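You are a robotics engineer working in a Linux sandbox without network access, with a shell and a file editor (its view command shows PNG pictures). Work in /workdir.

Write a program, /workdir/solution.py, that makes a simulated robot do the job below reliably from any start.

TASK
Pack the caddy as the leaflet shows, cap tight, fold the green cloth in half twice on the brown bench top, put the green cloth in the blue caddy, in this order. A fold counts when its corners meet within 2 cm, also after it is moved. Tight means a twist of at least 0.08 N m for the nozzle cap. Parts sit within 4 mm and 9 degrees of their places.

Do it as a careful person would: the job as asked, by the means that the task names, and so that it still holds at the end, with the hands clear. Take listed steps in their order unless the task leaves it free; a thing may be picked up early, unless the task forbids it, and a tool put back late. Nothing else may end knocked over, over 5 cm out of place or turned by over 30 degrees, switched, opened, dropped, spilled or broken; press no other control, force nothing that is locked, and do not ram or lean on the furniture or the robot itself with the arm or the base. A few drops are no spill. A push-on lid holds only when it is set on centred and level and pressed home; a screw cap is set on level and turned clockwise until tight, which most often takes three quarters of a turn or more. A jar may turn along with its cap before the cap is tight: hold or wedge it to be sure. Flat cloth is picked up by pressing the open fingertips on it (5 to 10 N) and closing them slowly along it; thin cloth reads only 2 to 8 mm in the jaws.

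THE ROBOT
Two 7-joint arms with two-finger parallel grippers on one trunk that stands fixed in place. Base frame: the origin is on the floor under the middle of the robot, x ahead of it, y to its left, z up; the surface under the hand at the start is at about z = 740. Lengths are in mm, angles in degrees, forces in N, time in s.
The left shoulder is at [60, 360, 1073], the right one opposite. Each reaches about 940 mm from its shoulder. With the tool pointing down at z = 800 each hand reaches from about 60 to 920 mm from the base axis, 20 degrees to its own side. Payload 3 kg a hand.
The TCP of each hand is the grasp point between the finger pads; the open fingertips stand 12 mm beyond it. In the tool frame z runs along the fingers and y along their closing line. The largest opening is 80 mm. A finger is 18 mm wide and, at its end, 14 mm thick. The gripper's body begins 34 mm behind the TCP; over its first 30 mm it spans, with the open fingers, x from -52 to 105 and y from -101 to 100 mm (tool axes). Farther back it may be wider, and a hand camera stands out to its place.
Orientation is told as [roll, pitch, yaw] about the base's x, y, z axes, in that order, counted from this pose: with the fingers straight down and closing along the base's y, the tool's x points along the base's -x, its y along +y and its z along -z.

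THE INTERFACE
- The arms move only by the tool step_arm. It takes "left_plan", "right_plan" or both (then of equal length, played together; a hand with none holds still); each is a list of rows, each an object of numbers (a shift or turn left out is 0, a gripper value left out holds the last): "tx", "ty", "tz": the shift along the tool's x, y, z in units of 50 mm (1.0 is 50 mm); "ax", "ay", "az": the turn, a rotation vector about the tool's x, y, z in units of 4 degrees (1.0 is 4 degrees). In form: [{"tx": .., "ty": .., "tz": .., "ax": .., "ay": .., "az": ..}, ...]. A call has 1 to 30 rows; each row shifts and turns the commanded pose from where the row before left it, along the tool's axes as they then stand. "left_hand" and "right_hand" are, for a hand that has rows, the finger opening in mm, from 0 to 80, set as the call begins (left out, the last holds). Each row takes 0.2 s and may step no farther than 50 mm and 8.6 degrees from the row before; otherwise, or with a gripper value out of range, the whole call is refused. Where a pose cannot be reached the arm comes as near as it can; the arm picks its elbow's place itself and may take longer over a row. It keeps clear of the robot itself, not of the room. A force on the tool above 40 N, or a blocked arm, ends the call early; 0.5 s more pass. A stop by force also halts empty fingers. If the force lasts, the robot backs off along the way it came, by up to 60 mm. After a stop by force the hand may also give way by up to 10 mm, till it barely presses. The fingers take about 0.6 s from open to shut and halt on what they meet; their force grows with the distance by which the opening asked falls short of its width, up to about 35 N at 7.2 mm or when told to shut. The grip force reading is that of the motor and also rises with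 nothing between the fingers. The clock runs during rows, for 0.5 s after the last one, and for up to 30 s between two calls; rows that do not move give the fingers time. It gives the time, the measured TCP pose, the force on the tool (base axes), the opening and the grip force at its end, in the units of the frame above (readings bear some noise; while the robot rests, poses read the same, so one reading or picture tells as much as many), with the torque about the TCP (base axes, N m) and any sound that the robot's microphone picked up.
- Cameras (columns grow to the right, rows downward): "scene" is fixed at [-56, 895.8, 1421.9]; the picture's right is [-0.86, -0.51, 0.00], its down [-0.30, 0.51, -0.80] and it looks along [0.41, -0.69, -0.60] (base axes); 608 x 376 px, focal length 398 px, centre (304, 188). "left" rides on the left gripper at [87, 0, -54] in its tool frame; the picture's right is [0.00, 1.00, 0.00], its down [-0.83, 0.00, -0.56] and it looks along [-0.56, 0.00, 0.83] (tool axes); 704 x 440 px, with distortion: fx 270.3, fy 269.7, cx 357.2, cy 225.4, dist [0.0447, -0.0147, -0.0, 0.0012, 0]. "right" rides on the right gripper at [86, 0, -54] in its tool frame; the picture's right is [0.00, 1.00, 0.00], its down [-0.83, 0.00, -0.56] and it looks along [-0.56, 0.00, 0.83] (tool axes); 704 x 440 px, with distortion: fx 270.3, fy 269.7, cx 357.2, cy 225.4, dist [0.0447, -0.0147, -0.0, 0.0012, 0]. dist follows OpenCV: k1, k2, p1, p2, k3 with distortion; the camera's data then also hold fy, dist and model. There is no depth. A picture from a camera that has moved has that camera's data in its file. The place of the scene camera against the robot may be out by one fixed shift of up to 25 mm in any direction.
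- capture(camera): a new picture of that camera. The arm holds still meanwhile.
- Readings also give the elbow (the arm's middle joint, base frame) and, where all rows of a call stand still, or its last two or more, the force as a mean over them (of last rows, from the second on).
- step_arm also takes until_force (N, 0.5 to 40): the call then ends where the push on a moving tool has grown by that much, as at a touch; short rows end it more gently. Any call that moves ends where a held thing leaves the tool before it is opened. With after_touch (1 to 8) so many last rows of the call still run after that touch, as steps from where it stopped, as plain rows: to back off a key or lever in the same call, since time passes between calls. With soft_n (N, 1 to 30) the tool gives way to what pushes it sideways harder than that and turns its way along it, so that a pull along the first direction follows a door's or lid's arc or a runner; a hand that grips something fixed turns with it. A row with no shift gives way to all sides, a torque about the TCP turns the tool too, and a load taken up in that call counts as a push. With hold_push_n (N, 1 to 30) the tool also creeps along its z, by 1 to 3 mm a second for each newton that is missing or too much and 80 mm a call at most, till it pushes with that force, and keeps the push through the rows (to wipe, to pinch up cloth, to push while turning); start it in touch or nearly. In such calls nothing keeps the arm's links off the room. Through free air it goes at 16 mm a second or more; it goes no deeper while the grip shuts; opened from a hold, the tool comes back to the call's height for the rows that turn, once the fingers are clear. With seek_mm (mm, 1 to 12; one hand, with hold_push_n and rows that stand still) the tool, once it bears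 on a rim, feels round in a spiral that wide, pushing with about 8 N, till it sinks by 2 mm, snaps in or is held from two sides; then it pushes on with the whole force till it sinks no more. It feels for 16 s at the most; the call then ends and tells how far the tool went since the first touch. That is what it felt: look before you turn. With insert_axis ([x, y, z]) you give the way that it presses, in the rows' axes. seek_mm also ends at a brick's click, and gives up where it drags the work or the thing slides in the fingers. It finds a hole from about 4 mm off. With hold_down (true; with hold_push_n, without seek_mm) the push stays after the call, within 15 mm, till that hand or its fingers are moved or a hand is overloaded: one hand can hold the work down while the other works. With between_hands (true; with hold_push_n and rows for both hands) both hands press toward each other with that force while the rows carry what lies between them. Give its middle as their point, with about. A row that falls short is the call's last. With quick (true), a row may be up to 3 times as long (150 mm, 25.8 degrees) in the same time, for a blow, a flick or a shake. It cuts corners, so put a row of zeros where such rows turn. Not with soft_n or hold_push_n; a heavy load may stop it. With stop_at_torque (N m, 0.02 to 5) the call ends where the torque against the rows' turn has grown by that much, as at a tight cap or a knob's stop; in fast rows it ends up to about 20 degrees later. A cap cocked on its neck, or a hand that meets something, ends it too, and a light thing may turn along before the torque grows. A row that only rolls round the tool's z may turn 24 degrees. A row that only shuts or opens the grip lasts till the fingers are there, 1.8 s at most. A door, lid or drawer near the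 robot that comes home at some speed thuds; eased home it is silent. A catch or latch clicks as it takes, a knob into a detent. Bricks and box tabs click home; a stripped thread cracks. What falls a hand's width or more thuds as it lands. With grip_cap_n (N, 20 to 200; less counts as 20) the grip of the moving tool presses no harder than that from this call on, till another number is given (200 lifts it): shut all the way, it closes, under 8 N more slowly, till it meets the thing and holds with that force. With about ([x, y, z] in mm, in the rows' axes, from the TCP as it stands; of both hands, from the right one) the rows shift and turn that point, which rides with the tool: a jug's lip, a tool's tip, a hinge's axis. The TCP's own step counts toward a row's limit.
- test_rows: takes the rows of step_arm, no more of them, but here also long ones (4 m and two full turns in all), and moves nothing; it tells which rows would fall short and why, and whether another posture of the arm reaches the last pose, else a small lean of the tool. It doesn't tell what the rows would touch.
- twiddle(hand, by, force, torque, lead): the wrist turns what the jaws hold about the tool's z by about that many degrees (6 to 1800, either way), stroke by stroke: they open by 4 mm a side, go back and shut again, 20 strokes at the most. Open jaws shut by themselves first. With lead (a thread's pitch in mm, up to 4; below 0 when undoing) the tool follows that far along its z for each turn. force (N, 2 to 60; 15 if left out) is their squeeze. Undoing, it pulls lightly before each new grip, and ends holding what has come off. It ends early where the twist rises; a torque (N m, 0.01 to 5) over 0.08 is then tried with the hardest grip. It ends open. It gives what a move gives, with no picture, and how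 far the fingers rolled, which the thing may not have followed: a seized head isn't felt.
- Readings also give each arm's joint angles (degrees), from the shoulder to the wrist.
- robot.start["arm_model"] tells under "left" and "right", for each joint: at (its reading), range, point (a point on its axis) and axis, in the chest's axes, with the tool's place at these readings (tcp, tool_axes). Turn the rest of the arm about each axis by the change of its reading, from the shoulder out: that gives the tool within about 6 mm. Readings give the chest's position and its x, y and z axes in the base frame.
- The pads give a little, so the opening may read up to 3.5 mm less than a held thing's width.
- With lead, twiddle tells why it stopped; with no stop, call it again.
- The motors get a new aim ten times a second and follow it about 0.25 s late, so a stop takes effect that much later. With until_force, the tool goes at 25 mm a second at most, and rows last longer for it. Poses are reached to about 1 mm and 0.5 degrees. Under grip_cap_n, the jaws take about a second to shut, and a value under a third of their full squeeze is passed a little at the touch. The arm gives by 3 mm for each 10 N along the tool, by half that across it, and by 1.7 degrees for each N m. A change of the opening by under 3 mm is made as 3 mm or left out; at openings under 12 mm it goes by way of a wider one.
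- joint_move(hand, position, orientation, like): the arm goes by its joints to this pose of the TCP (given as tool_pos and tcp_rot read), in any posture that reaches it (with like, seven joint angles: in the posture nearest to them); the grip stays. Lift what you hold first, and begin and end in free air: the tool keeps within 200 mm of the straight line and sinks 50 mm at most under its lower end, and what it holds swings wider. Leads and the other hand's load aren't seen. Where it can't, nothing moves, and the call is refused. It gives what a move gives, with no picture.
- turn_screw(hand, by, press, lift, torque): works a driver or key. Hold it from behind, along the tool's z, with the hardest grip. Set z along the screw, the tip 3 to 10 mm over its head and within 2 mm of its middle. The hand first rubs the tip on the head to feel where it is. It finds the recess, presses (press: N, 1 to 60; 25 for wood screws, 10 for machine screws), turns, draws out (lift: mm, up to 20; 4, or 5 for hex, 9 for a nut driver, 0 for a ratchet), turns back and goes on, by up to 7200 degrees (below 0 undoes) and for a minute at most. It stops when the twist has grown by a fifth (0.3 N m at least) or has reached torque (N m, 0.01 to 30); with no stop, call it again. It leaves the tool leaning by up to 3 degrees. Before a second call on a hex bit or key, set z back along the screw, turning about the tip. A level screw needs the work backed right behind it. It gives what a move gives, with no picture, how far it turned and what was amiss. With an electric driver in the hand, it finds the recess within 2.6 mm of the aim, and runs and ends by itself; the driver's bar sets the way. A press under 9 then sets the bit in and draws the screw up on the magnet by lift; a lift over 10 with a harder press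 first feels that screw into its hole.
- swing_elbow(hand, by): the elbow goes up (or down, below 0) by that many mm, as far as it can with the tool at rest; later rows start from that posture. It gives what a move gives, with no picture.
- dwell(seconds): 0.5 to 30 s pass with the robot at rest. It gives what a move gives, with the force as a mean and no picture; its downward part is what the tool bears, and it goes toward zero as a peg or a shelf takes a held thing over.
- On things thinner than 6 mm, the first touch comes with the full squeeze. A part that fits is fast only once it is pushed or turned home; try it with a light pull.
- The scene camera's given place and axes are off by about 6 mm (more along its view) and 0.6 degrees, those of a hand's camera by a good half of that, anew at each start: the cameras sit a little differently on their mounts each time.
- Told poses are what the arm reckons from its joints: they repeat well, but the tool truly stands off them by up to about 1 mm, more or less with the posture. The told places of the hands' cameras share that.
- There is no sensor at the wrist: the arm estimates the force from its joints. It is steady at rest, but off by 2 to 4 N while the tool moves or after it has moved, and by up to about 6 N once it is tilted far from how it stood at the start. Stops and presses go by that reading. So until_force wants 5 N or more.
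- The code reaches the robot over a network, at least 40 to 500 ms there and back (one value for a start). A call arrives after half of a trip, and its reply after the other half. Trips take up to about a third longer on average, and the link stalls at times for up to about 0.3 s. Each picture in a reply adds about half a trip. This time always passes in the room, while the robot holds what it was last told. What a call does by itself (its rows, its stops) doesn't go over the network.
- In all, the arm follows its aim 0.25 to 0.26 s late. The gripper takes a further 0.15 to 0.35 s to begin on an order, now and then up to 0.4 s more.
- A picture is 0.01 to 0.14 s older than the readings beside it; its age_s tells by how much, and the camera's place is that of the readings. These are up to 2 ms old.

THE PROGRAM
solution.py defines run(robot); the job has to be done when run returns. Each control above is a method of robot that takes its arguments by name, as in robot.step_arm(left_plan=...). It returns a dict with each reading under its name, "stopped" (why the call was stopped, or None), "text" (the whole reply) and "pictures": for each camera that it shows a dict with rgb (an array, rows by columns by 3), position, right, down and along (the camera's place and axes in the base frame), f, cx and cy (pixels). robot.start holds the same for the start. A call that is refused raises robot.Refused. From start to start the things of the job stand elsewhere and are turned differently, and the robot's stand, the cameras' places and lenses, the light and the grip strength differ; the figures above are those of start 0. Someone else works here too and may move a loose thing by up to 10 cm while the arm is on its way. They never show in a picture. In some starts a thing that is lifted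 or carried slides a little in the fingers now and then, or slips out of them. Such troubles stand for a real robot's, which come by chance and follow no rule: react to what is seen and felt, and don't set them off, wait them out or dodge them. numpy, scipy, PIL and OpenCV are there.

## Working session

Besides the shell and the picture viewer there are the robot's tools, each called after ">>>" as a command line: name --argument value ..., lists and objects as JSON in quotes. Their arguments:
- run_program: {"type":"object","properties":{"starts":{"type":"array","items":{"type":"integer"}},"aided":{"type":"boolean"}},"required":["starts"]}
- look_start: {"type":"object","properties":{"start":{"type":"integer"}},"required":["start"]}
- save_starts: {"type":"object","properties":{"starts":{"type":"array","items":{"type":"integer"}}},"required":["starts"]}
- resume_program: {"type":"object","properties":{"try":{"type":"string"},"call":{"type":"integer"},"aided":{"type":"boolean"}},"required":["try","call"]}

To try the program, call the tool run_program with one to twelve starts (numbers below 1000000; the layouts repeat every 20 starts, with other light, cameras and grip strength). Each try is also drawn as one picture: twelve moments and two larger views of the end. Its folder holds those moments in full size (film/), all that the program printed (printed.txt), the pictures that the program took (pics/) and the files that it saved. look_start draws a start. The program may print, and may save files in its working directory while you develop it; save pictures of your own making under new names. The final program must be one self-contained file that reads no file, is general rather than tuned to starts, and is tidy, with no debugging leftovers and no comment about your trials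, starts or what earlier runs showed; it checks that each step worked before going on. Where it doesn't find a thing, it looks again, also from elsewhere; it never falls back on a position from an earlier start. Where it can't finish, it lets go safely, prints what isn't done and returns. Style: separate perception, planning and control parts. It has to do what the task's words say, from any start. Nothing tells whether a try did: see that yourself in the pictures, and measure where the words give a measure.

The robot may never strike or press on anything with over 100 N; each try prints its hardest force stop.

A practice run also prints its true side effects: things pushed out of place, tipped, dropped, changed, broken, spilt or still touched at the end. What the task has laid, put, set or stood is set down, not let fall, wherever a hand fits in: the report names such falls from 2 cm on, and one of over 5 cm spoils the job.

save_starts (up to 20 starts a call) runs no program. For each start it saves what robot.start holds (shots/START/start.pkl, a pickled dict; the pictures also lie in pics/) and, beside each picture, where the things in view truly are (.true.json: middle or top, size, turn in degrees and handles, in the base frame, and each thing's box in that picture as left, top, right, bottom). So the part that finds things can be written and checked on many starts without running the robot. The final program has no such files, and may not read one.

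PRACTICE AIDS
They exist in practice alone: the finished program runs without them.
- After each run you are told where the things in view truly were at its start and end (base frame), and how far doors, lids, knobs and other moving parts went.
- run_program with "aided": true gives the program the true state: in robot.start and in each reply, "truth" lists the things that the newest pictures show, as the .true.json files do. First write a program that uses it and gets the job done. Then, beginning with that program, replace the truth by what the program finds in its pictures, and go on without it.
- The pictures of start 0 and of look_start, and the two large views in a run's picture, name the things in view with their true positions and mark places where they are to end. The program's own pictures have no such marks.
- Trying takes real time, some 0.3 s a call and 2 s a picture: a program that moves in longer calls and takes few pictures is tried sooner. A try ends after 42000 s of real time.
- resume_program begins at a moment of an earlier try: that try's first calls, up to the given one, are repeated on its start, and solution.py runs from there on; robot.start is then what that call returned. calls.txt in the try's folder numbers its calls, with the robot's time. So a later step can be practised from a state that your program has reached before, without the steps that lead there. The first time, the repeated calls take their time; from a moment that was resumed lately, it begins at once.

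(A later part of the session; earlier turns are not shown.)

```bash
cd /workdir; cat src/c_perception.py
```

```text
# ======================================================================================
# Perception
# ======================================================================================

BENCH_CHROMA = (0.21, 0.13)
COLOURS = {"red": ((0.7, 0.02), (1.7, 0.35), 0.15), "orange": ((0.57, 0.68), (0.74, 1.0), 0.08),
           "yellow": ((0.25, 0.85), (0.37, 1.8), 0.12), "wood": ((0.13, 0.21), (0.5, 0.75), 0.05),
           "white": ((-0.02, -0.02), (0.13, 0.16), 0.04), "bench": ((-0.04, -0.05), (0.4, 0.3), 0.045)}


class View:
    """A picture from a hand's camera, and the bodies (shape, pose) that block part of it."""

    def __init__(self, picture, mount, tool, opening):
        self.rgb, self.tool = picture["rgb"].astype(np.float32), tool
        self.told = Pose(picture["position"], np.array([picture[k] for k in ("right", "down", "along")]).T)
        self.pose = self.told @ mount
        self.focal = vec(picture["f"], picture.get("fy", picture["f"]))
        self.centre = vec(picture["cx"], picture["cy"]) - 0.5
        self.lens = np.array(picture.get("dist", np.zeros(5)), float)
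        self.blockers, self.maps = [(finger_shape(round(opening)), tool)], {}
        levels = np.log(cv2.GaussianBlur(self.rgb, (0, 0), 0.8) + 6)
        self.chroma = levels[..., :2] - levels[..., 1:]

    def mounted(self, mount):
        view = copy.copy(self)
        view.pose = self.told @ mount
        return view

    def among(self, bodies, fingers=True):
        view = copy.copy(self)
        view.blockers = self.blockers * fingers + list(bodies)
        return view

    def pixels(self, points, pose=None):
        local = (pose or self.pose).inverse() @ points
        depth = np.maximum(local[..., 2], 1e-3)
        x, y = (np.clip(local[..., k] / depth, -1.6, 1.6) for k in (0, 1))
        k1, k2, p1, p2, k3 = self.lens
        r = x * x + y * y
        gain = 1 + r * (k1 + r * (k2 + r * k3))
        bent = [x * gain + 2 * p1 * x * y + p2 * (r + 2 * x * x), y * gain + 2 * p2 * x * y + p1 * (r + 2 * y * y)]
        return np.stack(bent, -1) * self.focal + self.centre

    def on_level(self, pixels, z):
        """Where the sight lines of the pixels meet the height z."""
        pixels = np.asarray(pixels, float)
        plain = cv2.undistortPoints(((pixels - self.centre) / self.focal).reshape(-1, 1, 2), np.eye(3), self.lens)
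        rays = np.c_[plain[:, 0], np.ones(len(plain))] @ self.pose.R.T
        points = self.pose.p + rays * ((z - self.pose.p[2]) / np.minimum(rays[:, 2:], -1e-3))
        return points.reshape(pixels.shape[:-1] + (3,))

    def within(self, pixels, margin=3):
        return ((pixels >= margin) & (pixels <= np.array(self.rgb.shape[1::-1]) - 1 - margin)).all(-1)

    def sample(self, pixels, image=None):
        """Values of the picture, or of a map of it, at a table of pixels."""
        image = self.rgb if image is None else image
        return cv2.remap(image, pixels.astype(np.float32), None, cv2.INTER_LINEAR, borderMode=cv2.BORDER_REPLICATE)

    def tint(self, colour):
        """A map of how well the pixels agree with a colour."""
        if colour not in self.maps:
            start, end, width = map(np.float32, COLOURS[colour])
            offset, span = self.chroma - start, end - start
            offset -= np.clip(offset @ span / (span @ span), 0, 1)[..., None] * span
            self.maps[colour] = np.exp(-(offset ** 2).sum(2) / (2 * width ** 2))
        return self.maps[colour]

    def edge_map(self, radius):
        """For eight directions, maps of where a lone edge of that direction lies within the radius."""
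        if radius not in self.maps:
            levels = np.log(cv2.GaussianBlur(self.rgb, (0, 0), 0.9) + 20)
            gx, gy = (cv2.Sobel(levels, cv2.CV_32F, *order) / 8 for order in ((1, 0), (0, 1)))
            across = np.array([norm(gy * np.cos(a) - gx * np.sin(a), axis=2) for a in np.arange(8) * np.pi / 8])
            edges = np.clip(across / 0.05 - 0.4, 0, 1) * (across > 0.9 * across.max(0))
            disc = cv2.getStructuringElement(cv2.MORPH_ELLIPSE, (2 * radius + 1,) * 2)
            edges = np.array([cv2.GaussianBlur(cv2.dilate(np.float32(e), disc), (0, 0), radius) for e in edges])
            self.maps[radius] = np.float16(edges - edges.mean(0))
        return self.maps[radius]

    def shows(self, points):
        seen = self.within(self.pixels(points))
        for shape, pose in self.blockers:
            if seen.any():
                into = pose.inverse()
                seen[seen] = ~shape.hides(into @ points[seen], into @ self.pose.p, depth=-1)
        return seen


Match = namedtuple("Match", "points targets normals weights found")


def match_edges(view, shape, pose, reach):
    """For each visible edge sample of the shape, the likeliest edge in the picture within reach pixels."""
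    edges = shape.visible_edges(pose.inverse() @ view.pose.p)
    seen = view.shows(pose @ edges.points)
    points, tangents, weights = edges.points[seen], edges.tangents[seen], edges.weights[seen]
    if not len(points):
        return Match(points, np.zeros((0, 2)), np.zeros((0, 2)), weights, weights)
    spots = view.pixels(pose @ points)
    along = view.pixels(pose @ (points + tangents)) - spots
    weights = weights * np.minimum(norm(along, axis=1), 1)
    along = unit(along)
    normals = along[:, ::-1] * [1, -1]
    offsets = np.arange(-reach - 1.5, reach + 1.6, 0.5)
    lines = spots[:, None] + offsets[:, None] * normals[:, None]
    colours = np.mean([view.sample(lines + along[:, None] * k) for k in (-1.5, -0.5, 0.5, 1.5)], axis=0)
    slope = norm(colours[:, 4:] + colours[:, 3:-1] - colours[:, 1:-3] - colours[:, :-4], axis=2) / 2
    left, middle, right = slope[:, :-2], slope[:, 1:-1], slope[:, 2:]
    offsets = offsets[3:-3]
    merit = (middle >= left) * (middle > right) * middle * np.exp(-0.7 * (offsets / reach) ** 2)
    row, best = np.arange(len(points)), merit.argmax(1)
    left, middle, right = left[row, best], middle[row, best], right[row, best]
    offset = offsets[best] + np.clip(0.25 * (right - left) / np.maximum(2 * middle - left - right, 1e-3), -0.3, 0.3)
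    level = norm(colours.mean(1), axis=1)
    found = np.clip((merit[row, best] / (level * 0.05 + 3) - 0.6) / 1.4, 0, 1)
    return Match(points, spots + offset[:, None] * normals, normals, weights, found)


def misses(view, match, pose, camera=None):
    return ((view.pixels(pose @ match.points, camera) - match.targets) * match.normals).sum(1)


def fit(sights, spread, reaches, mounted=None):
    """Parameters x, of the given prior spread, for which each sight (view, shape, posed(x)) fits the picture's edges.

    With mounted(x), the camera's offset on its mount is fitted too. Also gives the share of edges found.
    """
    x, spread = np.zeros(len(spread)), np.array(spread, float)

    def residuals(x):
        return np.concatenate([misses(view, match, posed(x), mounted and view.told @ mounted(x))
                               for (view, _, posed), match in zip(sights, matches)])

    for reach in reaches:
        for view, _, _ in sights if mounted else ():
            view.pose = view.told @ mounted(x)
        matches = [match_edges(view, shape, posed(x), reach) for view, shape, posed in sights]
        weights, found = (np.concatenate([getattr(m, name) for m in matches]) for name in ("weights", "found"))
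        error = residuals(x)
        slopes = np.stack([(residuals(x + step) - error) / 0.01 for step in np.eye(len(x)) * 0.01], 1)
        step = np.zeros(len(x))
        for scale in (reach, reach / 2, reach / 3, reach / 4):
            trust = weights * found / (1 + ((error + slopes @ step) / scale) ** 2) ** 2
            step = -np.linalg.solve(slopes.T * trust @ slopes + np.diag(spread ** -2),
                                    slopes.T * trust @ error + x / spread ** 2)
        x = x + step
    hits = weights * found * np.exp(-(residuals(x) / 1.2) ** 2)
    return x, hits.sum() / (weights.sum() + 3)


def best_fit(results):
    """Of results that end in a quality, the best one."""
    return max(results, key=lambda result: result[-1], default=(None, 0))


def shifted(pose, x):
    """The pose moved by x[:3] and turned about its own place by x[3:], in base axes."""
    return Pose(pose.p + x[:3], rotation(x[3:6]) @ pose.R)


def slid(pose, x):
    """The pose moved and turned on its support."""
    return shifted(pose, vec(x[0], x[1], 0, 0, 0, x[2]))


RESTING, SLOTTED, LOOSE = (8, 8, 0.3, 0.1, 0.1, 8), (2, 2, 0.3, 0.1, 0.1, 0.2), (8, 8, 4, 4, 4, 8)
LEANING = (8, 8, 8, 12, 12, 12)


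def refine(views, shape, pose, reaches=(5, 3, 2, 2), spread=RESTING):
    """A pose fitted to the pictures, and the share of edges found."""
    x, quality = fit([(view, shape, lambda x: shifted(pose, x)) for view in views], spread, reaches)
    return shifted(pose, x), quality


def refine_grasp(view, part, grasp, earlier):
    """The grasp, amended if the picture shows that the part has slid down since the tool stood at the earlier pose."""
    def attempt(down, start):
        def held(x):
            return view.tool @ Pose(down * (start + x[0]) + x[1:4], rotation(x[4:])) @ grasp.pose.inverse()

        x, quality = fit([(view, part.shape, held)], (3 if start else 0.5, *[0.5] * 6), (7, 4, 3, 2))
        return down * (start + x[0]), quality

    downs = [unit(earlier.toward(view.tool, share).R[2] * (-1, 0, -1)) for share in (1, 0.5, 0)]
    slide, quality = best_fit(attempt(down, start) for down in downs for start in (5, 10, 15, 20))
    slid_down = norm(slide) > 4.5 and quality > max(attempt(downs[0], 0)[1] + 0.1, 0.5)
    return grasp._replace(pose=grasp.pose @ Pose(-slide)) if slid_down else grasp


def calibrate(views, caddy, bodies=(), doubt=(5, 5, 0.5, 0.02, 0.02, 2)):
    """The true seat of the views' camera on its mount, the caddy's pose, and how well they fit the pictures."""
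    def attempt(views, mount, pose, spread, reaches):
        def mounted(x):
            return mount @ Pose(x[:3], rotation(x[3:6]))

        sights = [(view.among([], fingers=False), FingerMarks(), lambda x, view=view: view.tool) for view in views]
        sights += [(view.among(bodies), CADDY, lambda x: shifted(pose, x[6:])) for view in views if pose]
        x, quality = fit(sights, spread, reaches, mounted)
        return mounted(x), pose and shifted(pose, x[6:]), quality

    mount = best_fit(attempt(views[:2], Pose(shift), None, (4, 4, 6, 0.01, 0.01, 0.01), (8, 5, 3, 2))
                     for shift in itertools.product((-6, -2, 2, 6), (-6, -2, 2, 6), (-7, 0, 7)))[0]
    return best_fit(attempt(views, mount, caddy + shift, (1.5, 1.5, 1.5, 0.4, 0.4, 0.4, *doubt), (6, 4, 3, 2, 2, 2))
                    for shift in grid((-5, 6), (-5, 6), 5) if abs(shift).max() <= doubt[0])


class Scene:
    """Where the things are, as last seen."""

    SHAPES = {"caddy": CADDY, "rack": RACK, "leaflet": LEAFLET, **{name: part.shape for name, part in PARTS.items()}}

    def __init__(self):
        self.poses = {}
        self.clutter = np.zeros((0, 3))

    def bodies(self, *without):
        return [(self.SHAPES[name], pose) for name, pose in self.poses.items() if name not in without]

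    def clouds(self, *without):
        """Points on all that stands above the bench and the caddy's floor."""
        return [pose @ shape.points[(shape is not CADDY) | (np.abs(shape.points[:, 2] - FLOOR) > 0.1)]
                for shape, pose in self.bodies(*without)] + [self.clutter]

    def seat(self, name):
        if name == "cap":
            return (self.poses["bottle"] if self.seated("bottle") else self.seat("bottle")) + UP * CAP_SEAT
        return self.poses["caddy"] @ Pose((SOCKETS[name], INSERT_Y, FLOOR))

    def seated(self, name):
        if name not in self.poses or (name == "cap" and not self.seated("bottle")):
            return False
        offsets = [self.seat(name).inverse() @ self.poses[name] @ twin for twin in PARTS[name].twins]
        return any(norm(offset.p) < 3.5 and norm(rotation_vector(offset.R)) < 8.5 for offset in offsets)

    def shift_caddy(self, pose):
        """Gives the caddy a new pose, along with the parts that sit in it."""
        shift = pose @ self.poses["caddy"].inverse()
        for name in ["caddy", *filter(self.seated, PARTS)]:
            self.poses[name] = shift @ self.poses[name]

    def slots(self, part):
        """The sockets and slots that the part may stand in."""
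        slots = [self.seat(name) for name in PARTS if PARTS[name] is part]
        if part is CAP:
            slots += [slots[0] + UP * CAP_LOOSE * share for share in (0.5, 1)]
        if "rack" in self.poses:
            slots += [self.poses["rack"] @ Pose((x, 0, RACK_FLOOR)) for kind, x in RACK_SLOTS if kind is part]
        return slots

    def freedom(self, name, pose):
        """How the thing can be off from the pose."""
        if name in PARTS and any(norm(slot.p - pose.p) < 4 for slot in self.slots(PARTS[name])):
            return SLOTTED
        return RESTING if np.abs(pose.R[2]).max() > 0.998 else LEANING

    def refit(self, name, view, shift=0, reaches=(5, 3, 2, 2), spread=None):
        pose = self.poses[name] + shift
        return refine([view.among(self.bodies(name))], self.SHAPES[name], pose, reaches,
                      spread or self.freedom(name, pose))


def blobs(mask, count):
    """The pixels of the largest connected patches of a mask."""
    _, labels, stats, _ = cv2.connectedComponentsWithStats(mask.astype(np.uint8), connectivity=4)
    order = np.argsort(-stats[1:, cv2.CC_STAT_AREA])[:count] + 1
    return [np.argwhere(labels == k)[:, ::-1] for k in order]


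def find_caddy(view):
    """The caddy's pose, by its blue floor, and how well it fits the picture."""
    guesses = []
    for pixels in blobs((view.chroma.sum(2) < -0.33) & (view.chroma[..., 1] < -0.1), 3):
        outline = view.on_level(cv2.convexHull(pixels)[:, 0], BENCH + WALL_TOP)
        (x, y), size, angle = cv2.minAreaRect(outline[:, :2].astype(np.float32))
        if min(size) > 100 and max(size) < 330:
            for yaw in angle + np.arange(4) * 90:
                guess = Pose((x, y, BENCH), turn(UP, yaw)) @ Pose(-flat(COMPARTMENT))
                guesses.append(refine([view], CADDY, guess, (12, 8, 5, 3, 2), LOOSE))
    pose, quality = best_fit(guesses)
    return pose and Pose(flat(pose.p) + UP * BENCH, turn(UP, heading(pose.R[:, 0]))), quality


def balance(views, caddy):
    """Takes the colour cast out of the views, by the bench around the caddy."""
    spots = caddy @ grid((-170, 250), (-200, 200), 10)
    spots = spots[CADDY.distance(caddy.inverse() @ spots) > 15]
    samples = [view.sample(view.pixels(spots[view.among([(CADDY, caddy)]).shows(spots)])[None], view.chroma)[0]
               for view in views]
    cast = np.float32(np.median(np.vstack(samples), axis=0) - BENCH_CHROMA)
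    for view in views:
        view.chroma, view.maps = view.chroma - cast, {}


def grid(xs, ys, step):
    x, y = np.meshgrid(np.arange(*xs, step, float), np.arange(*ys, step, float))
    return np.stack([x.ravel(), y.ravel(), 0 * x.ravel()], 1)


def chunks(points, size=1500):
    return [points[first:first + size] for first in range(0, len(points), size)]


def tinted(views, colour, points):
    """How well a table of points has the colour, over the views that frame them."""
    total, count = 0, 0.5
    for view in views:
        pixels = view.pixels(points)
        inside = view.within(pixels)
        total, count = total + inside * view.sample(pixels, view.tint(colour)), count + inside
    return total / count


def outlined(views, shape, R, places, radius):
    """How well the pictures show the outline of the shape, turned by R, at each of the places."""
    points, tangents, first, second = (column @ R.T for column in shape.sparse_edges[:4])
    total, count = 0, 1
    for view in views:
        sight = unit(view.pose.p - places - points.mean(0))
        owner, edge = np.nonzero(faces_eye(sight @ first.T, sight @ second.T, (first * second).sum(1)))
        spots = places[owner] + points[edge]
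        pixels = view.pixels(spots)
        along = view.pixels(spots + tangents[edge]) - pixels
        inside, weight = view.within(pixels), np.minimum(norm(along, axis=1), 1)
        column, row = (pixels * inside[:, None]).round().astype(int).T
        found = view.edge_map(radius)[(heading(along.T) / 22.5).round().astype(int) % 8, row, column]
        total = total + np.bincount(owner, found * inside * weight, len(places))
        count = count + np.bincount(owner, np.where(inside, 1, 0.3) * weight, len(places))
    return total / count


def search(views, shape, rest, spots, yaws, radius=1, most=6):
    """The likeliest poses of a shape that rests in the given way, with its coloured middle over one of the spots."""
    colour, core = shape.solids[0].colour, rest @ shape.core
    middle = core.mean(0)
    spots = np.vstack([some[tinted(views, colour, some[None] + UP * middle[2])[0] > 0.4] for some in chunks(spots)])
    found = []
    for yaw, some in itertools.product(yaws, chunks(spots)):
        pose = Pose(R=turn(UP, yaw)) @ (rest + -flat(middle))
        colours = tinted(views, colour, some[:, None] + pose @ shape.core).mean(1)
        some, colours = some[colours > 0.4], colours[colours > 0.4]
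        if len(some):
            scores = outlined(views, shape, pose.R, some + pose.p, radius) + 0.3 * colours
            found += [(scores[k], some[k], yaw, pose) for k in np.argsort(-scores)[:20]]
    chosen = []
    for _, spot, yaw, pose in sorted(found, key=lambda item: -item[0]):
        if len(chosen) < most and all(norm(spot - s) > 7 * radius or abs(wrap(yaw - y)) > 25 for s, y, _ in chosen):
            chosen.append((spot, yaw, pose + spot))
    return [pose for _, _, pose in chosen]


class Finder:
    """Searches several views of the bench for things, and enters them into the scene."""

    def __init__(self, scene, views):
        self.scene, self.views = scene, views
        balance(views, scene.poses["caddy"])

    def spots(self, step, room):
        """Points on the bench and on the caddy's floor around which no known thing stands within the room."""
        caddy = self.scene.poses["caddy"]
        spots = grid((-190, 520), (-400, 330), step)
        spots[CADDY.distance(spots + UP * 2) < 0] += UP * FLOOR
        spots = caddy @ spots
        for shape, pose in self.scene.bodies():
            spots = spots[shape.distance(pose.inverse() @ (spots + UP * (room + 2))) > room]
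        return spots

    def best(self, name, guesses, reaches=(5, 3, 2, 2), spread=None):
        shape, found = Scene.SHAPES[name], []
        views = [view.among(self.scene.bodies(name)) for view in self.views]
        for guess in guesses:
            pose, quality = refine(views, shape, guess, reaches, spread or self.scene.freedom(name, guess))
            core, colour = pose @ shape.core, shape.solids[0].colour
            tints = [view.sample(view.pixels(core[None]), view.tint(colour))[0]
                     [view.shows(core + unit(view.pose.p - core) * 15)] for view in views]
            found.append((pose, quality * min(sum(map(sum, tints)) / (sum(map(len, tints)) + 3) / 0.4, 1)))
        return best_fit(found)

    def fixture(self, name):
        """Finds a large thing that stands about square to the caddy."""
        found = self.best(name, [self.scene.poses.pop(name)] if name in self.scene.poses else [])
        if found[1] < 0.4:
            yaws = heading(self.scene.poses["caddy"].R[:, 0]) + np.arange(-21, 22, 3)
            guesses = search(self.views, Scene.SHAPES[name], Pose(), self.spots(7, 15), yaws, radius=3, most=8)
            found = best_fit([found, self.best(name, guesses, (10, 6, 4, 2, 2))])
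        return self.enter(name, *found, least=0.3)

    def part(self, name):
        """Looks for a part where it was and in its slots, then on the bench, then leaning or on top of things."""
        part, poses = PARTS[name], self.scene.poses
        known = [poses.pop(name)] if name in poses else []
        taken = [pose.p for other, pose in poses.items() if other in PARTS]
        slots = [slot for slot in self.scene.slots(part) if all(norm(slot.p - place) > 10 for place in taken)]
        found = self.best(name, known + slots)
        for rest in part.rests + part.tipped:
            if found[1] < 0.65:
                guesses = search(self.views, part.shape, rest, self.spots(3, 3), part.yaws(rest, 15))
                found = best_fit([found, self.best(name, guesses)])
        for height, rest in itertools.product((4, 14, 24, 34, 44), part.rests):
            if found[1] < 0.6:
                spots = flat(self.spots(4, -100)) + UP * (BENCH + height)
                guesses = search(self.views, part.shape, rest, spots, part.yaws(rest, 15), radius=2, most=3)
                pose, quality = self.best(name, guesses, (12, 9, 6, 4, 3, 2, 2), LEANING)
                found = best_fit([found, (pose, quality - 0.05)])
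        return self.enter(name, *found, least=0.47)

    def enter(self, name, pose, quality, least):
        if quality > least:
            self.scene.poses[name] = pose
        return quality > least

    def clutter(self):
        """Points, up to the caddy's height, where something unknown may stand beside the caddy."""
        levels = np.arange(6, WALL_TOP + 1, 6)
        points = self.scene.poses["caddy"] @ (grid((-170, 450), (-480, -150), 4) + levels[:, None, None] * UP)
        bare, odd = False, 0
        for view in self.views:
            unknown = np.ones(view.rgb.shape[:2], np.uint8)
            for shape, pose in view.blockers + self.scene.bodies():
                for solid in shape.solids:
                    cv2.fillConvexPoly(unknown, cv2.convexHull(np.int32(view.pixels(pose @ solid.corners))), 0)
            pixels = view.pixels(points)
            seen = view.within(pixels) & (view.sample(pixels, cv2.erode(unknown, np.ones((7, 7)))) > 0)
            bench = view.sample(pixels, view.tint("bench")) > 0.4
            bare, odd = bare | (seen & bench), odd + (seen & ~bench)
        return points[~bare & (odd >= 2)]
```

```bash
cd /workdir; cat src/c_sight.py src/e_control.py src/z_run.py
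```

```text
Bench = namedtuple("Bench", "near left")


def around(mask, distance):
    return cv2.distanceTransform(np.uint8(~mask), cv2.DIST_L2, 5) <= distance


def closed(mask, radius):
    return ~around(~around(mask, radius), radius)


class TopView:
    """Pictures of the bench redrawn as seen from straight above, one cell a millimetre, x down and y across."""

    ORIGIN, SIZE = vec(130, -420, 0), (960, 1220)

    def __init__(self, views, level=BENCH + 2):
        points = np.stack(np.meshgrid(*map(np.arange, self.SIZE), [level], indexing="ij"), -1)[:, :, 0] + self.ORIGIN
        total, count = 0, 0
        for view in views:
            clear = np.ones(view.rgb.shape[:2], np.uint8)
            for shape, pose in view.blockers:
                for solid in shape.solids:
                    cv2.fillConvexPoly(clear, cv2.convexHull(np.int32(view.pixels(pose @ solid.corners))), 0)
            pixels = view.pixels(points)
            seen = view.within(pixels) & (view.sample(pixels, cv2.erode(clear, np.ones((9, 9)))) > 0)
            total = total + seen[..., None] * view.sample(pixels, np.dstack([view.chroma, view.rgb[..., 1]]))
            count = count + seen
        self.eye, self.seen, self.x = views[0].pose.p, count > 0, points[..., 0]
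        self.redness, self.yellowness, self.brightness = np.moveaxis(total / np.maximum(count, 1)[..., None], 2, 0)
        self.greenness = (self.yellowness - self.redness) / 2
        green = (self.greenness > 0.22) & (self.yellowness > 0.09) & (self.redness < -0.12)
        _, labels, stats, middles = cv2.connectedComponentsWithStats(np.uint8(green))
        areas = stats[:, cv2.CC_STAT_AREA]
        self.green = green & ((areas > 15) & (areas < 8000))[labels]
        self.squares = middles[(areas > 250) & (areas < 2500)]

    def cloth_outline(self, bench):
        """Points round the patch with the most green squares, and which of them lie where the sight ends."""
        checked = closed(self.green, 9)
        stripes = checked & ~around(self.green, 3) & self.seen
        if stripes.sum() < 300:
            raise Trouble("the cloth is not to be seen")
        redness, yellowness, brightness = (np.median(values[stripes])
                                           for values in (self.redness, self.yellowness, self.brightness))
        on_brown = (self.redness < redness + 0.15) & (self.yellowness > yellowness - 0.13)
        over_floor = self.greenness > (yellowness - redness) / 2 - 0.045
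        pale = np.where(self.x > bench.near + 3, on_brown, over_floor) & around(self.green, 20) & self.seen
        pale &= self.brightness > 0.5 * brightness
        mask = cv2.morphologyEx(np.uint8(checked | pale), cv2.MORPH_OPEN, np.ones((3, 3))) > 0
        contour = max(cv2.findContours(np.uint8(closed(mask, 10)), cv2.RETR_EXTERNAL, cv2.CHAIN_APPROX_NONE)[0],
                      key=lambda line: sum(cv2.pointPolygonTest(line, tuple(p), False) > 0 for p in self.squares))
        y, x = contour[:, 0].T
        return np.c_[x, y, 0 * x] + self.ORIGIN, around(~self.seen, 3)[x, y]

    def agrees(self, earlier, place, slack, bench):
        """Whether the green squares on the bench round a place lie where they lay in an earlier view."""
        x, y = np.maximum((place - self.ORIGIN)[:2].astype(int) - 150, 0)
        masks = self.green & earlier.seen & (self.x > bench.near), around(earlier.green, slack)
        now, before = (mask[x:x + 300, y:y + 300] for mask in masks)
        return now.sum() > 400 and before[now].mean() > 0.9

    def bench(self, caddy):
        """The x of the brown top's near edge and the y of its left edge."""
        def last_brown(redness, seen):
            profile = np.array([np.percentile(line[shown], 80) if shown.sum() > 60 else np.nan
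                                for line, shown in zip(redness, seen)])
            drops = np.nan_to_num(profile[:-6] - profile[6:])
            if drops.max() < 0.07:
                raise Trouble("the bench's edge is not to be seen")
            return drops.argmax() + 3

        x, y = (caddy.p - self.ORIGIN)[:2].astype(int)
        maps = cv2.GaussianBlur(self.redness, (0, 0), 1.5), ~around(~self.seen, 6) & ~around(self.green, 22)
        edge = x - last_brown(*(values[x::-1, y + 170:y + 600] for values in maps))
        left = y + 400 + last_brown(*(values[edge + 10:x + 350, y + 400:].T for values in maps))
        return Bench(*self.ORIGIN[:2] + (edge, left))


def corner(outline, first, second):
    """The corner of an outline toward two directions, by the sides that meet there."""
    a, b = outline @ first, outline @ second
    tip = np.argmax(a + b)
    sides = [np.append(along[(np.abs(along[tip] - along) < 16) & (np.abs(across[tip] - across - 19) < 14)], along[tip])
             for along, across in ((a, b), (b, a))]
    return first * np.percentile(sides[0], 65) + second * np.percentile(sides[1], 65)


class Cloth:
    """The cloth as a four-cornered patch.

    Its long side runs along `ahead`. corners[end, side]: 1 is the end ahead and the side to the left, -1 the other.
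    """

    def __init__(self, top, outline, ahead, bench):
        _, size, angle = cv2.minAreaRect(np.float32(outline[:, :2]))
        along = max([direction(angle + 90 * k) for k in range(4) if size[k % 2] > max(size) - 55], key=ahead.dot)
        self.top, self.corners = top, {}
        for end, side in itertools.product((-1, 1), repeat=2):
            point = corner(outline, along * end, np.cross(UP, along) * side)
            droop = DROOP * max(bench.near - point[0], 0)
            point = point + flat(point - top.eye) * droop / (top.eye[2] - BENCH)
            self.corners[end, side] = point - X * droop * DROOP / 2
        self.overhang = bench.near - min(point[0] for point in self.corners.values())
        length, width = (sum(key[k] * point for key, point in self.corners.items()) / 2 for k in (0, 1))
        self.centre, self.size = sum(self.corners.values()) / 4, vec(norm(length), norm(width))
        self.ahead = unit(length + np.cross(width, UP))
        self.fullness = cv2.contourArea(np.float32(outline[:, :2])) / self.size.prod()

    def unroll(self, end, lengths):
        """An end that hangs down is seen short: its corners are set by the usual lengths of the sides."""
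        for side, length in zip((-1, 1), lengths):
            reach = self.corners[end, side] - self.corners[-end, side]
            self.corners[end, side] = self.corners[end, side] + unit(reach) * np.clip(length - norm(reach), -3, 30)
        self.centre = sum(self.corners.values()) / 4

    def measures(self, size):
        return (np.abs(self.size - size) < 35).all() and 0.82 < self.fullness < 1.15

    def middle_of(self, end):
        return (self.corners[end, -1] + self.corners[end, 1]) / 2

# ======================================================================================
# Control
# ======================================================================================


class Trouble(Exception):
    """A step went wrong; it may be tried again."""


class Slipped(Trouble):
    """The held thing has left the fingers."""


class OutOfReach(Trouble):
    """The arm came only near to a pose."""


class Body:
    """The robot's arms and cameras, driven by poses."""

    def __init__(self, robot):
        self.robot, self.reading = robot, robot.start
        self.arms = {hand: Arm(robot.start, hand) for hand in HANDS}
        self.mounts = {hand: Pose() for hand in HANDS}
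        self.aim = {hand: self.pose(hand) for hand in HANDS}

    def pose(self, hand):
        angles = Rotation.from_euler("xyz", self.reading[hand + "_tcp_rot"], degrees=True)
        return Pose(self.reading[hand + "_tool_pos"], angles.as_matrix() @ TOOL_DOWN)

    def joints(self, hand):
        return np.array(self.reading[hand + "_joint angles"], float)

    def opening(self, hand):
        return self.reading[hand + "_grip_width"]

    def look(self, hand):
        picture = self.robot.capture(camera=hand)["pictures"][hand]
        return View(picture, self.mounts[hand], self.pose(hand), self.opening(hand))

    def call(self, control, hands, **arguments):
        """Uses a control that leaves the hands wherever it ends."""
        try:
            self.reading = getattr(self.robot, control)(**arguments)
        except self.robot.Refused as refusal:
            raise Trouble(f"{control} was refused: {refusal}")
        self.aim.update({hand: self.pose(hand) for hand in hands})

    def rows(self, ways, length, angle):
        """Equally many rows for each hand, through the poses of its way."""
        here, rows = {hand: self.aim[hand] for hand in ways}, {hand: [] for hand in ways}
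        for poses in zip(*ways.values()):
            count = max(len(here[hand].steps_to(pose, length, angle)) for hand, pose in zip(ways, poses))
            for hand, pose in zip(ways, poses):
                stops = [here[hand].toward(pose, k / count) for k in range(count + 1)]
                for step in (a.inverse() @ b for a, b in zip(stops, stops[1:])):
                    numbers = [*step.p / 50, *rotation_vector(step.R) / 4]
                    rows[hand].append(dict(zip(("tx", "ty", "tz", "ax", "ay", "az"), map(float, numbers))))
                here[hand] = pose
        return rows

    def move(self, ways, length=45, angle=8, opening=None, rest=0, **options):
        """Leads the hands through their ways together. True if that ended early at the touch asked for."""
        rows = {hand: plan + [{}] * rest for hand, plan in self.rows(ways, length, angle).items()}
        if opening is not None:
            options.update({hand + "_hand": float(opening) for hand in ways})
        for first in range(0, len(next(iter(rows.values()))), 30):
            self.call("step_arm", ways, **{hand + "_plan": rows[hand][first:first + 30] for hand in ways}, **options)
            stopped = self.reading["stopped"]
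            if stopped and "left the tool" in stopped:
                raise Slipped("the held thing left the fingers")
            if stopped and "until_force" in options and ("as was asked" in stopped or "its limit" in stopped):
                return True
            if stopped:
                raise Trouble(stopped)
            if "out of reach" in self.reading["text"]:
                raise OutOfReach("a pose was out of reach")
        for hand, way in ways.items():
            if "hold_push_n" not in options and norm(self.aim[hand].p - way[-1].p) < 8:
                self.aim[hand] = way[-1]
        return False

    def go(self, hand, *poses, **options):
        return self.move({hand: poses}, **options)

    def exactly(self, hand, pose):
        """The aim under which the hand, which stands a little off its aim, comes to the pose."""
        now, aim = self.pose(hand), self.aim[hand]
        return Pose(pose.p + aim.p - now.p, aim.R @ now.R.T @ pose.R)

    def settle(self, hands):
        """Takes the places of hands that rest in free air as their aims, from which long ways have let them drift."""
        self.aim.update({hand: Pose(self.pose(hand).p, self.aim[hand].R) for hand in hands})

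    def grip(self, hands, opening, rest=2, **options):
        """Sets the fingers. A jolt as they meet a thing stops the call, so it is given once more."""
        try:
            self.move({hand: [self.aim[hand]] for hand in hands}, opening=opening, rest=rest, **options)
        except Trouble:
            self.move({hand: [self.aim[hand]] for hand in hands}, opening=opening, rest=rest, **options)

    def withdraw(self, hand, *poses):
        """Goes through the poses into free air, as far as the arm can."""
        for pose in poses:
            with contextlib.suppress(OutOfReach):
                self.go(hand, pose, length=30)

    def enter(self, hand, route):
        """Takes the hand from free air to the first pose of a route, in the route's posture."""
        first = route.way[0]
        if route.by_rows:
            try:
                self.go(hand, first)
            except OutOfReach:
                if norm(self.aim[hand].p - first.p) > 30:
                    raise
            return
        self.withdraw(hand, hub(self.aim[hand]))
        angles = Rotation.from_matrix(first.R @ TOOL_DOWN).as_euler("xyz", degrees=True)
        self.call("joint_move", [hand], hand=hand, position=first.p.tolist(), orientation=angles.tolist(),
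                  like=route.joints.tolist())

    def enter_any(self, hand, routes):
        """Enters the first of the routes that the robot takes, and gives its index."""
        for k, route in enumerate(routes[:6]):
            try:
                self.enter(hand, route if k == 0 else route._replace(by_rows=False))
                return k
            except Trouble:
                continue
        raise Trouble("the arm found no way there")

    def reach(self, hand, pose):
        """From free air to another pose in free air."""
        arm, state = self.arms[hand], (self.joints(hand), self.aim[hand])
        routes = arm.routes([[pose]], *state, by_rows_only=True)[0]
        if not routes or routes[0].cost > 3:
            routes = arm.routes([[hub(pose), pose]], *state)[0]
        if len(routes[self.enter_any(hand, routes)].way) > 1:
            self.go(hand, pose)

    def look_from(self, hand, eye, yaw, target):
        self.reach(hand, viewpoint(self.arms[hand], eye, yaw, target))
        return self.look(hand)

    def park(self, hand):
        pose = Pose(PARKING[hand], tool_axes(0))
        if len(self.aim[hand].steps_to(pose, 20, 10)) > 1:
            self.reach(hand, pose)


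def run(robot):
    body, scene = Body(robot), Scene()
    packer, folder = Packer(body, scene), Folder(body, scene)
    if not packer.run():
        print("Not done: packing the caddy (" + ", ".join(packer.undone()) + "), folding the cloth, stowing it.")
    elif not folder.run():
        print("Not done:", "folding the cloth, stowing it." if folder.folds < 2 else "stowing the cloth.")
    else:
        print("Done.")
    for hand in HANDS:
        with contextlib.suppress(Trouble):
            body.park(hand)
```

```bash
cd /workdir; cat src/d_planning.py
```

```text
# ======================================================================================
# Planning
# ======================================================================================

HANDS = ("right", "left")
WRIST = 207.0
CRUISE = 1050.0
PARKING = {"right": (480, -280, CRUISE), "left": (480, 680, CRUISE)}
BENCH_CLUTTER = 165.0
EASY_POSTURE, EASY_RANGE = vec(0, 20, 0, 110, 0, 75, -45), vec(60, 70, 65, 70, 130, 75, 150)

Route = namedtuple("Route", "cost way joints bones by_rows")


def stacked(ways, length=30, angle=8):
    """Ways of equally many poses, cut into equally many short steps: places, axes, and the poses' steps."""
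    p = np.array([[pose.p for pose in way] for way in ways])
    R = np.array([[pose.R for pose in way] for way in ways])
    places, axes, marks = [p[:, 0]], [R[:, 0]], [0]
    for k in range(1, p.shape[1]):
        shift = p[:, k] - p[:, k - 1]
        twist = Rotation.from_matrix(R[:, k - 1].transpose(0, 2, 1) @ R[:, k]).as_rotvec()
        count = int(max(norm(shift, axis=1).max() / length, np.degrees(norm(twist, axis=1).max()) / angle)) + 1
        for share in np.arange(1, count + 1) / count:
            places.append(p[:, k - 1] + shift * share)
            axes.append(R[:, k - 1] @ Rotation.from_rotvec(twist * share).as_matrix())
        marks.append(len(places) - 1)
    return np.array(places), np.array(axes), marks


class Arm:
    """An arm's kinematics, for many postures at a time."""

    def __init__(self, start, hand):
        model = start["arm_model"][hand]
        chest = Pose(start["chest position"], np.array(start["chest axes"]).T)
        self.at = np.array(model["at"])
        self.low, self.high = np.array(model["range"]).T
        self.points, self.axes = chest @ model["point"], unit(np.array(model["axis"])) @ chest.R.T
        self.tool = chest @ Pose(model["tcp"], np.array(model["tool_axes"]).T)
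        self.shoulder = self.points[1]
        self.cross = np.array([np.cross(np.eye(3), axis) for axis in self.axes])

    def chain(self, joints):
        """The tool's places and axes, and the joints' points and axes."""
        angle = np.radians(joints - self.at).T[..., None, None]
        turns = np.eye(3) + np.sin(angle) * self.cross[:, None] + (1 - np.cos(angle)) * (self.cross @ self.cross)[:, None]
        R, shift, points, axes = np.broadcast_to(np.eye(3), turns[0].shape), 0, [], []
        for point, axis, one in zip(self.points, self.axes, turns):
            points.append(R @ point + shift)
            axes.append(R @ axis)
            R = R @ one
            shift = points[-1] - R @ point
        return R @ self.tool.p + shift, R @ self.tool.R, np.stack(points, 1), np.stack(axes, 1)

    def correction(self, joints, p, R, free, damping=1e-4):
        """The least change of the free joints toward the poses, and how far off they are."""
        place, frame, points, axes = self.chain(joints)
        twist = np.cross(frame, R, axis=1).sum(2) / 2
        past = np.einsum("nij,nij->n", frame, R) < 1
        twist[past] = unit(twist[past] + 1e-6)
        error = np.hstack([(p - place) / 500, twist])
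        slopes = np.concatenate([np.cross(axes, place[:, None] - points) / 500, axes], 2) * free[..., None]
        pull = np.linalg.solve(slopes.transpose(0, 2, 1) @ slopes + damping * np.eye(6), error[..., None])
        return np.degrees((slopes @ pull)[..., 0]), np.abs(error).max(1)

    def postures(self, p, R):
        """Various postures that reach each of the poses, and the pose that each belongs to."""
        seeds = np.array([(-0.7 * swing, 25, swing, 125, roll, 50, 0)
                          for swing in (0, -20, 20, -40, 40, -65, 65) for roll in (0, 110, -110)], float)
        owner = np.repeat(np.arange(len(p)), len(seeds))
        p, R, joints = p[owner], R[owner], np.tile(seeds, (len(p), 1))
        joints[:, 0] += heading((p - WRIST * R[..., 2] - self.shoulder).T)
        joints[:, 6] = wrap(heading(np.einsum("nij,ni->jn", self.chain(joints)[1], R[..., 0])) + 45) - 45
        free = np.tile(np.arange(7) != 2, (len(p), 1))
        for _ in range(16):
            change, error = self.correction(joints, p, R, free, 5e-4)
            change *= 30 / np.maximum(np.abs(change).max(1, keepdims=True), 30)
            joints = np.clip(joints + change, self.low, self.high)
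        good = error < 2e-3
        keep = np.unique(np.c_[owner, (joints / 8).round()][good], axis=0, return_index=True)[1]
        return joints[good][keep], owner[good][keep]

    def bones(self, joints):
        """Points along the arm's middle line, from its foot to the hand."""
        place, frame, points, _ = self.chain(joints)
        knots = [points[:, 0] - UP * 300, points[:, 0], points[:, 3], points[:, 4]]
        line = [a + (b - a) * share for a, b in zip(knots, knots[1:]) for share in (0, 0.25, 0.5, 0.75)]
        return np.stack(line + [points[:, 4], place - frame[..., 2] * WRIST, place - frame[..., 2] * 140], 1)

    def follow(self, joints, places, axes):
        """How the joints go when rows lead the tool through the poses, and how awkward that is."""
        path, stuck, lost = [], 0, False
        for p, R in zip(places, axes):
            free = np.ones(joints.shape, bool)
            for k in range(4):
                if k < 3 or not free.all():
                    change, error = self.correction(joints, p, R, free)
                    free &= (joints + change > self.low) & (joints + change < self.high)
                    joints = np.clip(joints + change, self.low, self.high)
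            camera = np.abs(p + R @ vec(100, 0, -68)) - np.abs(self.shoulder)
            lost = lost | (error > 6e-3) | (norm(camera[:, :2], axis=1) < 116)
            stuck = stuck + ~free.all(1)
            path.append(joints)
        path = np.array(path)
        margin = np.minimum(np.minimum(path - self.low, self.high - path).min((0, 2)), 25)
        speed = np.abs(np.diff(path, axis=0, prepend=path[:1])).max((0, 2))
        elbow = self.chain(path[::3].reshape(-1, 7))[2][:, 3, 2].reshape(-1, len(joints)).min(0)
        twisted = np.maximum(np.abs(path - EASY_POSTURE) - EASY_RANGE, 0).sum(2).max(0)
        cost = (twisted / 4 + 2 * stuck + 2 * np.maximum(12 - margin, 0) + 0.2 * (25 - margin) + 0.7 * np.maximum(speed - 15, 0)
                + np.maximum(1200 - elbow, 0) / 15 + np.maximum(50 - path[..., 3].min(0), 0) / 2)
        return path, np.where(lost, np.inf, cost)

    def routes(self, ways, now, tool, by_rows_only=False):
        """For each way, the postures to go it in, best first; entered by rows from the present one, or by joints."""
        if not ways:
            return []
        places, axes, marks = stacked(ways)
        lead = stacked([[tool, way[0]] for way in ways])
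        path, entry = self.follow(np.tile(now, (len(ways), 1)), *lead[:2])
        either_way = [np.trace(tool.R.T @ way[0].R) < -0.97 for way in ways]
        joints, owner, entry = path[-1], np.arange(len(ways)), np.where(either_way, np.inf, entry / 4)
        if not by_rows_only:
            others, owners = self.postures(places[0], axes[0])
            joints, owner = np.vstack([joints, others]), np.concatenate([owner, owners])
            entry = np.concatenate([entry, 2 + np.abs(others[:, 2]) / 30 + np.abs(others - now).max(1) / 100])
        path, cost = self.follow(joints, places[:, owner], axes[:, owner])
        cost, found = cost + entry, [[] for _ in ways]
        for k in np.argsort(cost)[:np.isfinite(cost).sum()]:
            if len(found[owner[k]]) < 8:
                bones = self.bones(path[marks, k])
                found[owner[k]].append(Route(cost[k], ways[owner[k]], joints[k], bones, k < len(ways)))
        return found

    def strain(self, pose):
        """A quick guess at how awkward a pose is for the arm."""
        reach = pose.back(WRIST).p - self.shoulder
        return max(380 - norm(reach), norm(reach) - 720, 0) / 10


class Obstacles:
    """Points on everything that the hand and arm must keep off."""

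    def __init__(self, clouds, caddy):
        self.points, self.into_caddy = np.vstack(clouds), caddy.inverse()
        self.tree = cKDTree(self.points)

    def gap(self, shape, pose, floor=True):
        """The room between a shape and the obstacles, counted up to 20 mm; a level top may be all but touched."""
        gap, into = 20.0, pose.inverse()
        for solid in shape.solids:
            corners = pose @ solid.corners
            low, high = corners.min(0) - gap, corners.max(0) + gap
            near = self.points[self.points[:, 2] > low[2] + (gap - 0.7) * (solid.colour == "pad")]
            gap = solid.distance(into @ near[((near > low) & (near < high)).all(1)]).min(initial=gap)
            if floor:
                x, y, z = (self.into_caddy @ corners).T
                height = (z - FLOOR * ((np.abs(x) < 125) & (np.abs(y) < 142))).min()
                gap = min(gap, height + 7 if height > 0.3 else -1)
            if gap < 0:
                break
        return gap

    def least_gap(self, shape, poses):
        """The least room over the poses, leaving the bench aside."""
        gap = 20.0
        for pose in poses:
            if gap >= 0 and self.tree.query(pose @ shape.points, distance_upper_bound=40)[0].min() < 40:
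                gap = min(gap, self.gap(shape, pose, floor=False))
        return gap

    def arm_gap(self, bones):
        points = bones[:, 8:14].reshape(-1, 3)
        return min(self.tree.query(points)[0].min(), points[:, 2].min() - BENCH) - 65


def crowding(gap):
    return np.inf if gap < 2 else max(11 - gap, 0) ** 2 / 8


Stance = namedtuple("Stance", "cost frame tool opening")
Transfer = namedtuple("Transfer", "cost grasp pick place route")

STAND_OFF = 70
DEAD_END = 120


def by_cost(options):
    return sorted(options, key=lambda option: option.cost)


def hub(pose):
    """Free air from which to begin a way."""
    wrist = pose.back(WRIST).p
    return pose.at_height(CRUISE) + X * (np.clip(wrist[0], 450, 580) - wrist[0])


def aloft(tool, load=None):
    """The tool raised till it, and the points of its load, clear all that stands on the bench."""
    points = hand_shape(80).corners if load is None else np.vstack([hand_shape(80).corners, load])
    return tool + UP * max(BENCH + BENCH_CLUTTER - (tool @ points)[:, 2].min(), 0)


def way_in(tool):
    return [aloft(tool.back(STAND_OFF)), tool.back(STAND_OFF), tool]


def way_out(tool):
    return [tool.back(45), aloft(tool.back(45)), hub(tool.back(45))]


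def load_of(part, grasp):
    return grasp.pose.inverse() @ part.shape.corners


def makeshift_grasps(part, rest):
    """Any grasps, from above, in which the pads meet the resting part on opposite sides."""
    points, found = rest @ part.shape.points, []
    top = points[:, 2].max()
    heights = {max(top - depth, BENCH + 13.5) for depth in (15, 8, -3, -6)}
    for yaw, tilt, side, z in itertools.product(range(0, 360, 10), (0, 15, -15, 30, -30), (0, 4, -4), heights):
        tool = Pose(rest @ part.heart, tool_axes(yaw, tilt)).at_height(z) @ Pose(X * side)
        x, y, depth = (tool.inverse() @ points).T
        pad, core = (np.abs(x) < 9) & (depth < 12), (np.abs(x) < 7) & (depth < 10.5)
        if core.sum() < 10 or np.ptp(y[pad]) > min(np.ptp(y[core]) + 1.2, 66):
            continue
        low, high = y[core].min(), y[core].max()
        first, second = (np.c_[x, depth][core & (np.abs(y - end) < 0.8)] for end in (low, high))
        if norm(first[:, None] - second, axis=2).min() < 0.35 * (high - low):
            cost = 3 + abs(side) / 2 + max(z + 15 - top, 0) / 4
            found.append(Grasp(rest.inverse() @ tool @ Pose(Y * (low + high) / 2), high - low, cost, True))
    return found


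class PartPlanner:
    """Finds how one arm can take a part from one place to another."""

    def __init__(self, arm, joints, tool, obstacles, part, failed=()):
        self.arm, self.joints, self.tool, self.obstacles, self.part = arm, joints, tool, obstacles, part
        self.failed = failed

    def stance(self, frame, grasp, slacks):
        """The hand at a grasp of the part in this frame, opened by the best of the slacks; None without room."""
        tool = frame @ grasp.pose
        if abs(tool.R[2, 1]) > (0.4 if grasp.makeshift else 0.1) or tool.R[2, 2] > 0.1 or self.arm.strain(tool) > 20:
            return None
        best, lean = None, np.degrees(np.arccos(min(-tool.R[2, 2], 1)))
        shunned = sum(len(tool.steps_to(pose, 25, 25)) == 1 for pose in self.failed)
        for k, slack in enumerate(slacks):
            opening, gap = round(grasp.width + slack), 20
            for pose in (tool, tool.back(22), tool.back(45), tool + UP * 28):
                gap = min(gap, self.obstacles.gap(hand_shape(opening), pose)) if gap >= 2 else gap
            cost = self.arm.strain(tool) + lean / 12 + crowding(gap) + 3 * k + 12 * shunned
            if cost < (best.cost if best else np.inf):
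                best = Stance(cost, frame, tool, opening)
            if gap > 7:
                break
        return best

    def stances(self, frame, twins, grasps, slacks):
        """By grasp, the stances in which the hand has room."""
        found = {grasp: [stance for twin in twins if (stance := self.stance(frame @ twin, grasp, slacks))]
                 for grasp in grasps}
        return {grasp: stances for grasp, stances in found.items() if stances}

    def picks(self, rest, grasps=None):
        return self.stances(rest, self.part.twins, self.part.grasps if grasps is None else grasps, (18, 8))

    def places(self, goal, grasps=None):
        return self.stances(goal, self.part.twins, self.part.grasps if grasps is None else grasps, (9,))

    def makeshift_picks(self, rest):
        picks = self.stances(rest, [Pose()], makeshift_grasps(self.part, rest), (14, 7))
        return dict(sorted(picks.items(), key=lambda item: item[0].cost + item[1][0].cost)[:12])

    @staticmethod
    def pairs(picks, places):
        found = []
        for grasp in places:
            for pick, place in itertools.product(picks.get(grasp, ()), places[grasp]):
                swing = norm(rotation_vector(pick.tool.R.T @ place.tool.R))
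                found.append(Transfer(grasp.cost + pick.cost + place.cost + swing / 60, grasp, pick, place, None))
        return by_cost(found)

    def way(self, transfer):
        pick, place, load = transfer.pick.tool, transfer.place.tool, load_of(self.part, transfer.grasp)
        before = way_in(pick)
        return [hub(before[0])] + before + [aloft(pick, load), aloft(place, load), place] + way_out(place)

    def routed(self, transfers, batch=40, batches=5):
        """Those of the transfers that the arm can do, best first."""
        found = []
        for first in range(0, min(len(transfers), batch * batches), batch):
            some = transfers[first:first + batch]
            for transfer, routes in zip(some, self.arm.routes([self.way(t) for t in some], self.joints, self.tool)):
                route = next((route for route in routes if self.obstacles.arm_gap(route.bones) > 0), None)
                if route:
                    found.append(transfer._replace(cost=transfer.cost + route.cost, route=route))
            if found and min(transfer.cost for transfer in found) < some[-1].cost + 10:
                break
        return by_cost(found)

    def rests_at(self, spot):
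        """The ways in which the part can lie at a spot with room all round."""
        stops = [Pose(spot, turn(UP, yaw)) @ rest for rest in self.part.rests for yaw in self.part.yaws(rest, 30)]
        return [stop for stop in stops if self.obstacles.gap(self.part.shape, stop + UP * 4) > 7]

    def direct(self, rest, goal):
        picks = self.picks(rest)
        return self.routed(self.pairs(picks, self.places(goal, picks)))

    def aside(self, rest, spots, goal):
        """Transfers to a free spot from where the part is best taken anew for its goal; their costs count both."""
        picks, places = self.picks(rest), self.places(goal)
        cramped = min((stance.cost for stances in picks.values() for stance in stances), default=np.inf) > 7
        makeshifts = self.makeshift_picks(rest) if cramped else {}
        options, found = [], []
        for spot in spots:
            for stop in self.rests_at(spot):
                firsts = self.pairs(picks, self.places(stop, picks))[:4]
                twin = max(self.part.twins, key=lambda twin: (stop @ twin).R[2] @ rest.R[2])
                if (stop @ twin).R[2] @ rest.R[2] > 0.7:
                    firsts += self.pairs(makeshifts, self.stances(stop, [twin], makeshifts, (9,)))[:2]
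                if firsts:
                    onward = self.pairs(self.picks(stop, places), places)
                    options.append((by_cost(firsts)[0].cost + (onward[0].cost if onward else DEAD_END), firsts, onward))
            if sum(guess < 35 for guess, _, _ in options) > 8:
                break
        for guess, firsts, onward in sorted(options, key=lambda option: option[0])[:30]:
            if len(found) > 3 and found[0].cost < guess + 8:
                break
            firsts = self.routed(firsts)
            onward = self.routed(onward, batches=1) if firsts else []
            extra = onward[0].cost if onward else DEAD_END
            found = by_cost(found + [first._replace(cost=first.cost + extra) for first in firsts])
        return found


def viewpoint(arm, eye, yaw, target):
    """The tool pose that puts the hand's camera as near to the eye as is comfortable, with the target in sight."""
    eye = np.array(eye, float)
    for _ in range(4):
        slant = np.degrees(np.arctan2((target - eye) @ direction(yaw), eye[2] - target[2]))
        tool = Pose(eye, tool_axes(yaw, np.clip(slant - 25, -34, 25))) @ Pose(-CAMERA)
        reach = flat(tool.back(WRIST).p - arm.shoulder)
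        shift = unit(reach) * (np.clip(norm(reach), 350, 660) - norm(reach))
        eye += shift
    return tool + shift
```

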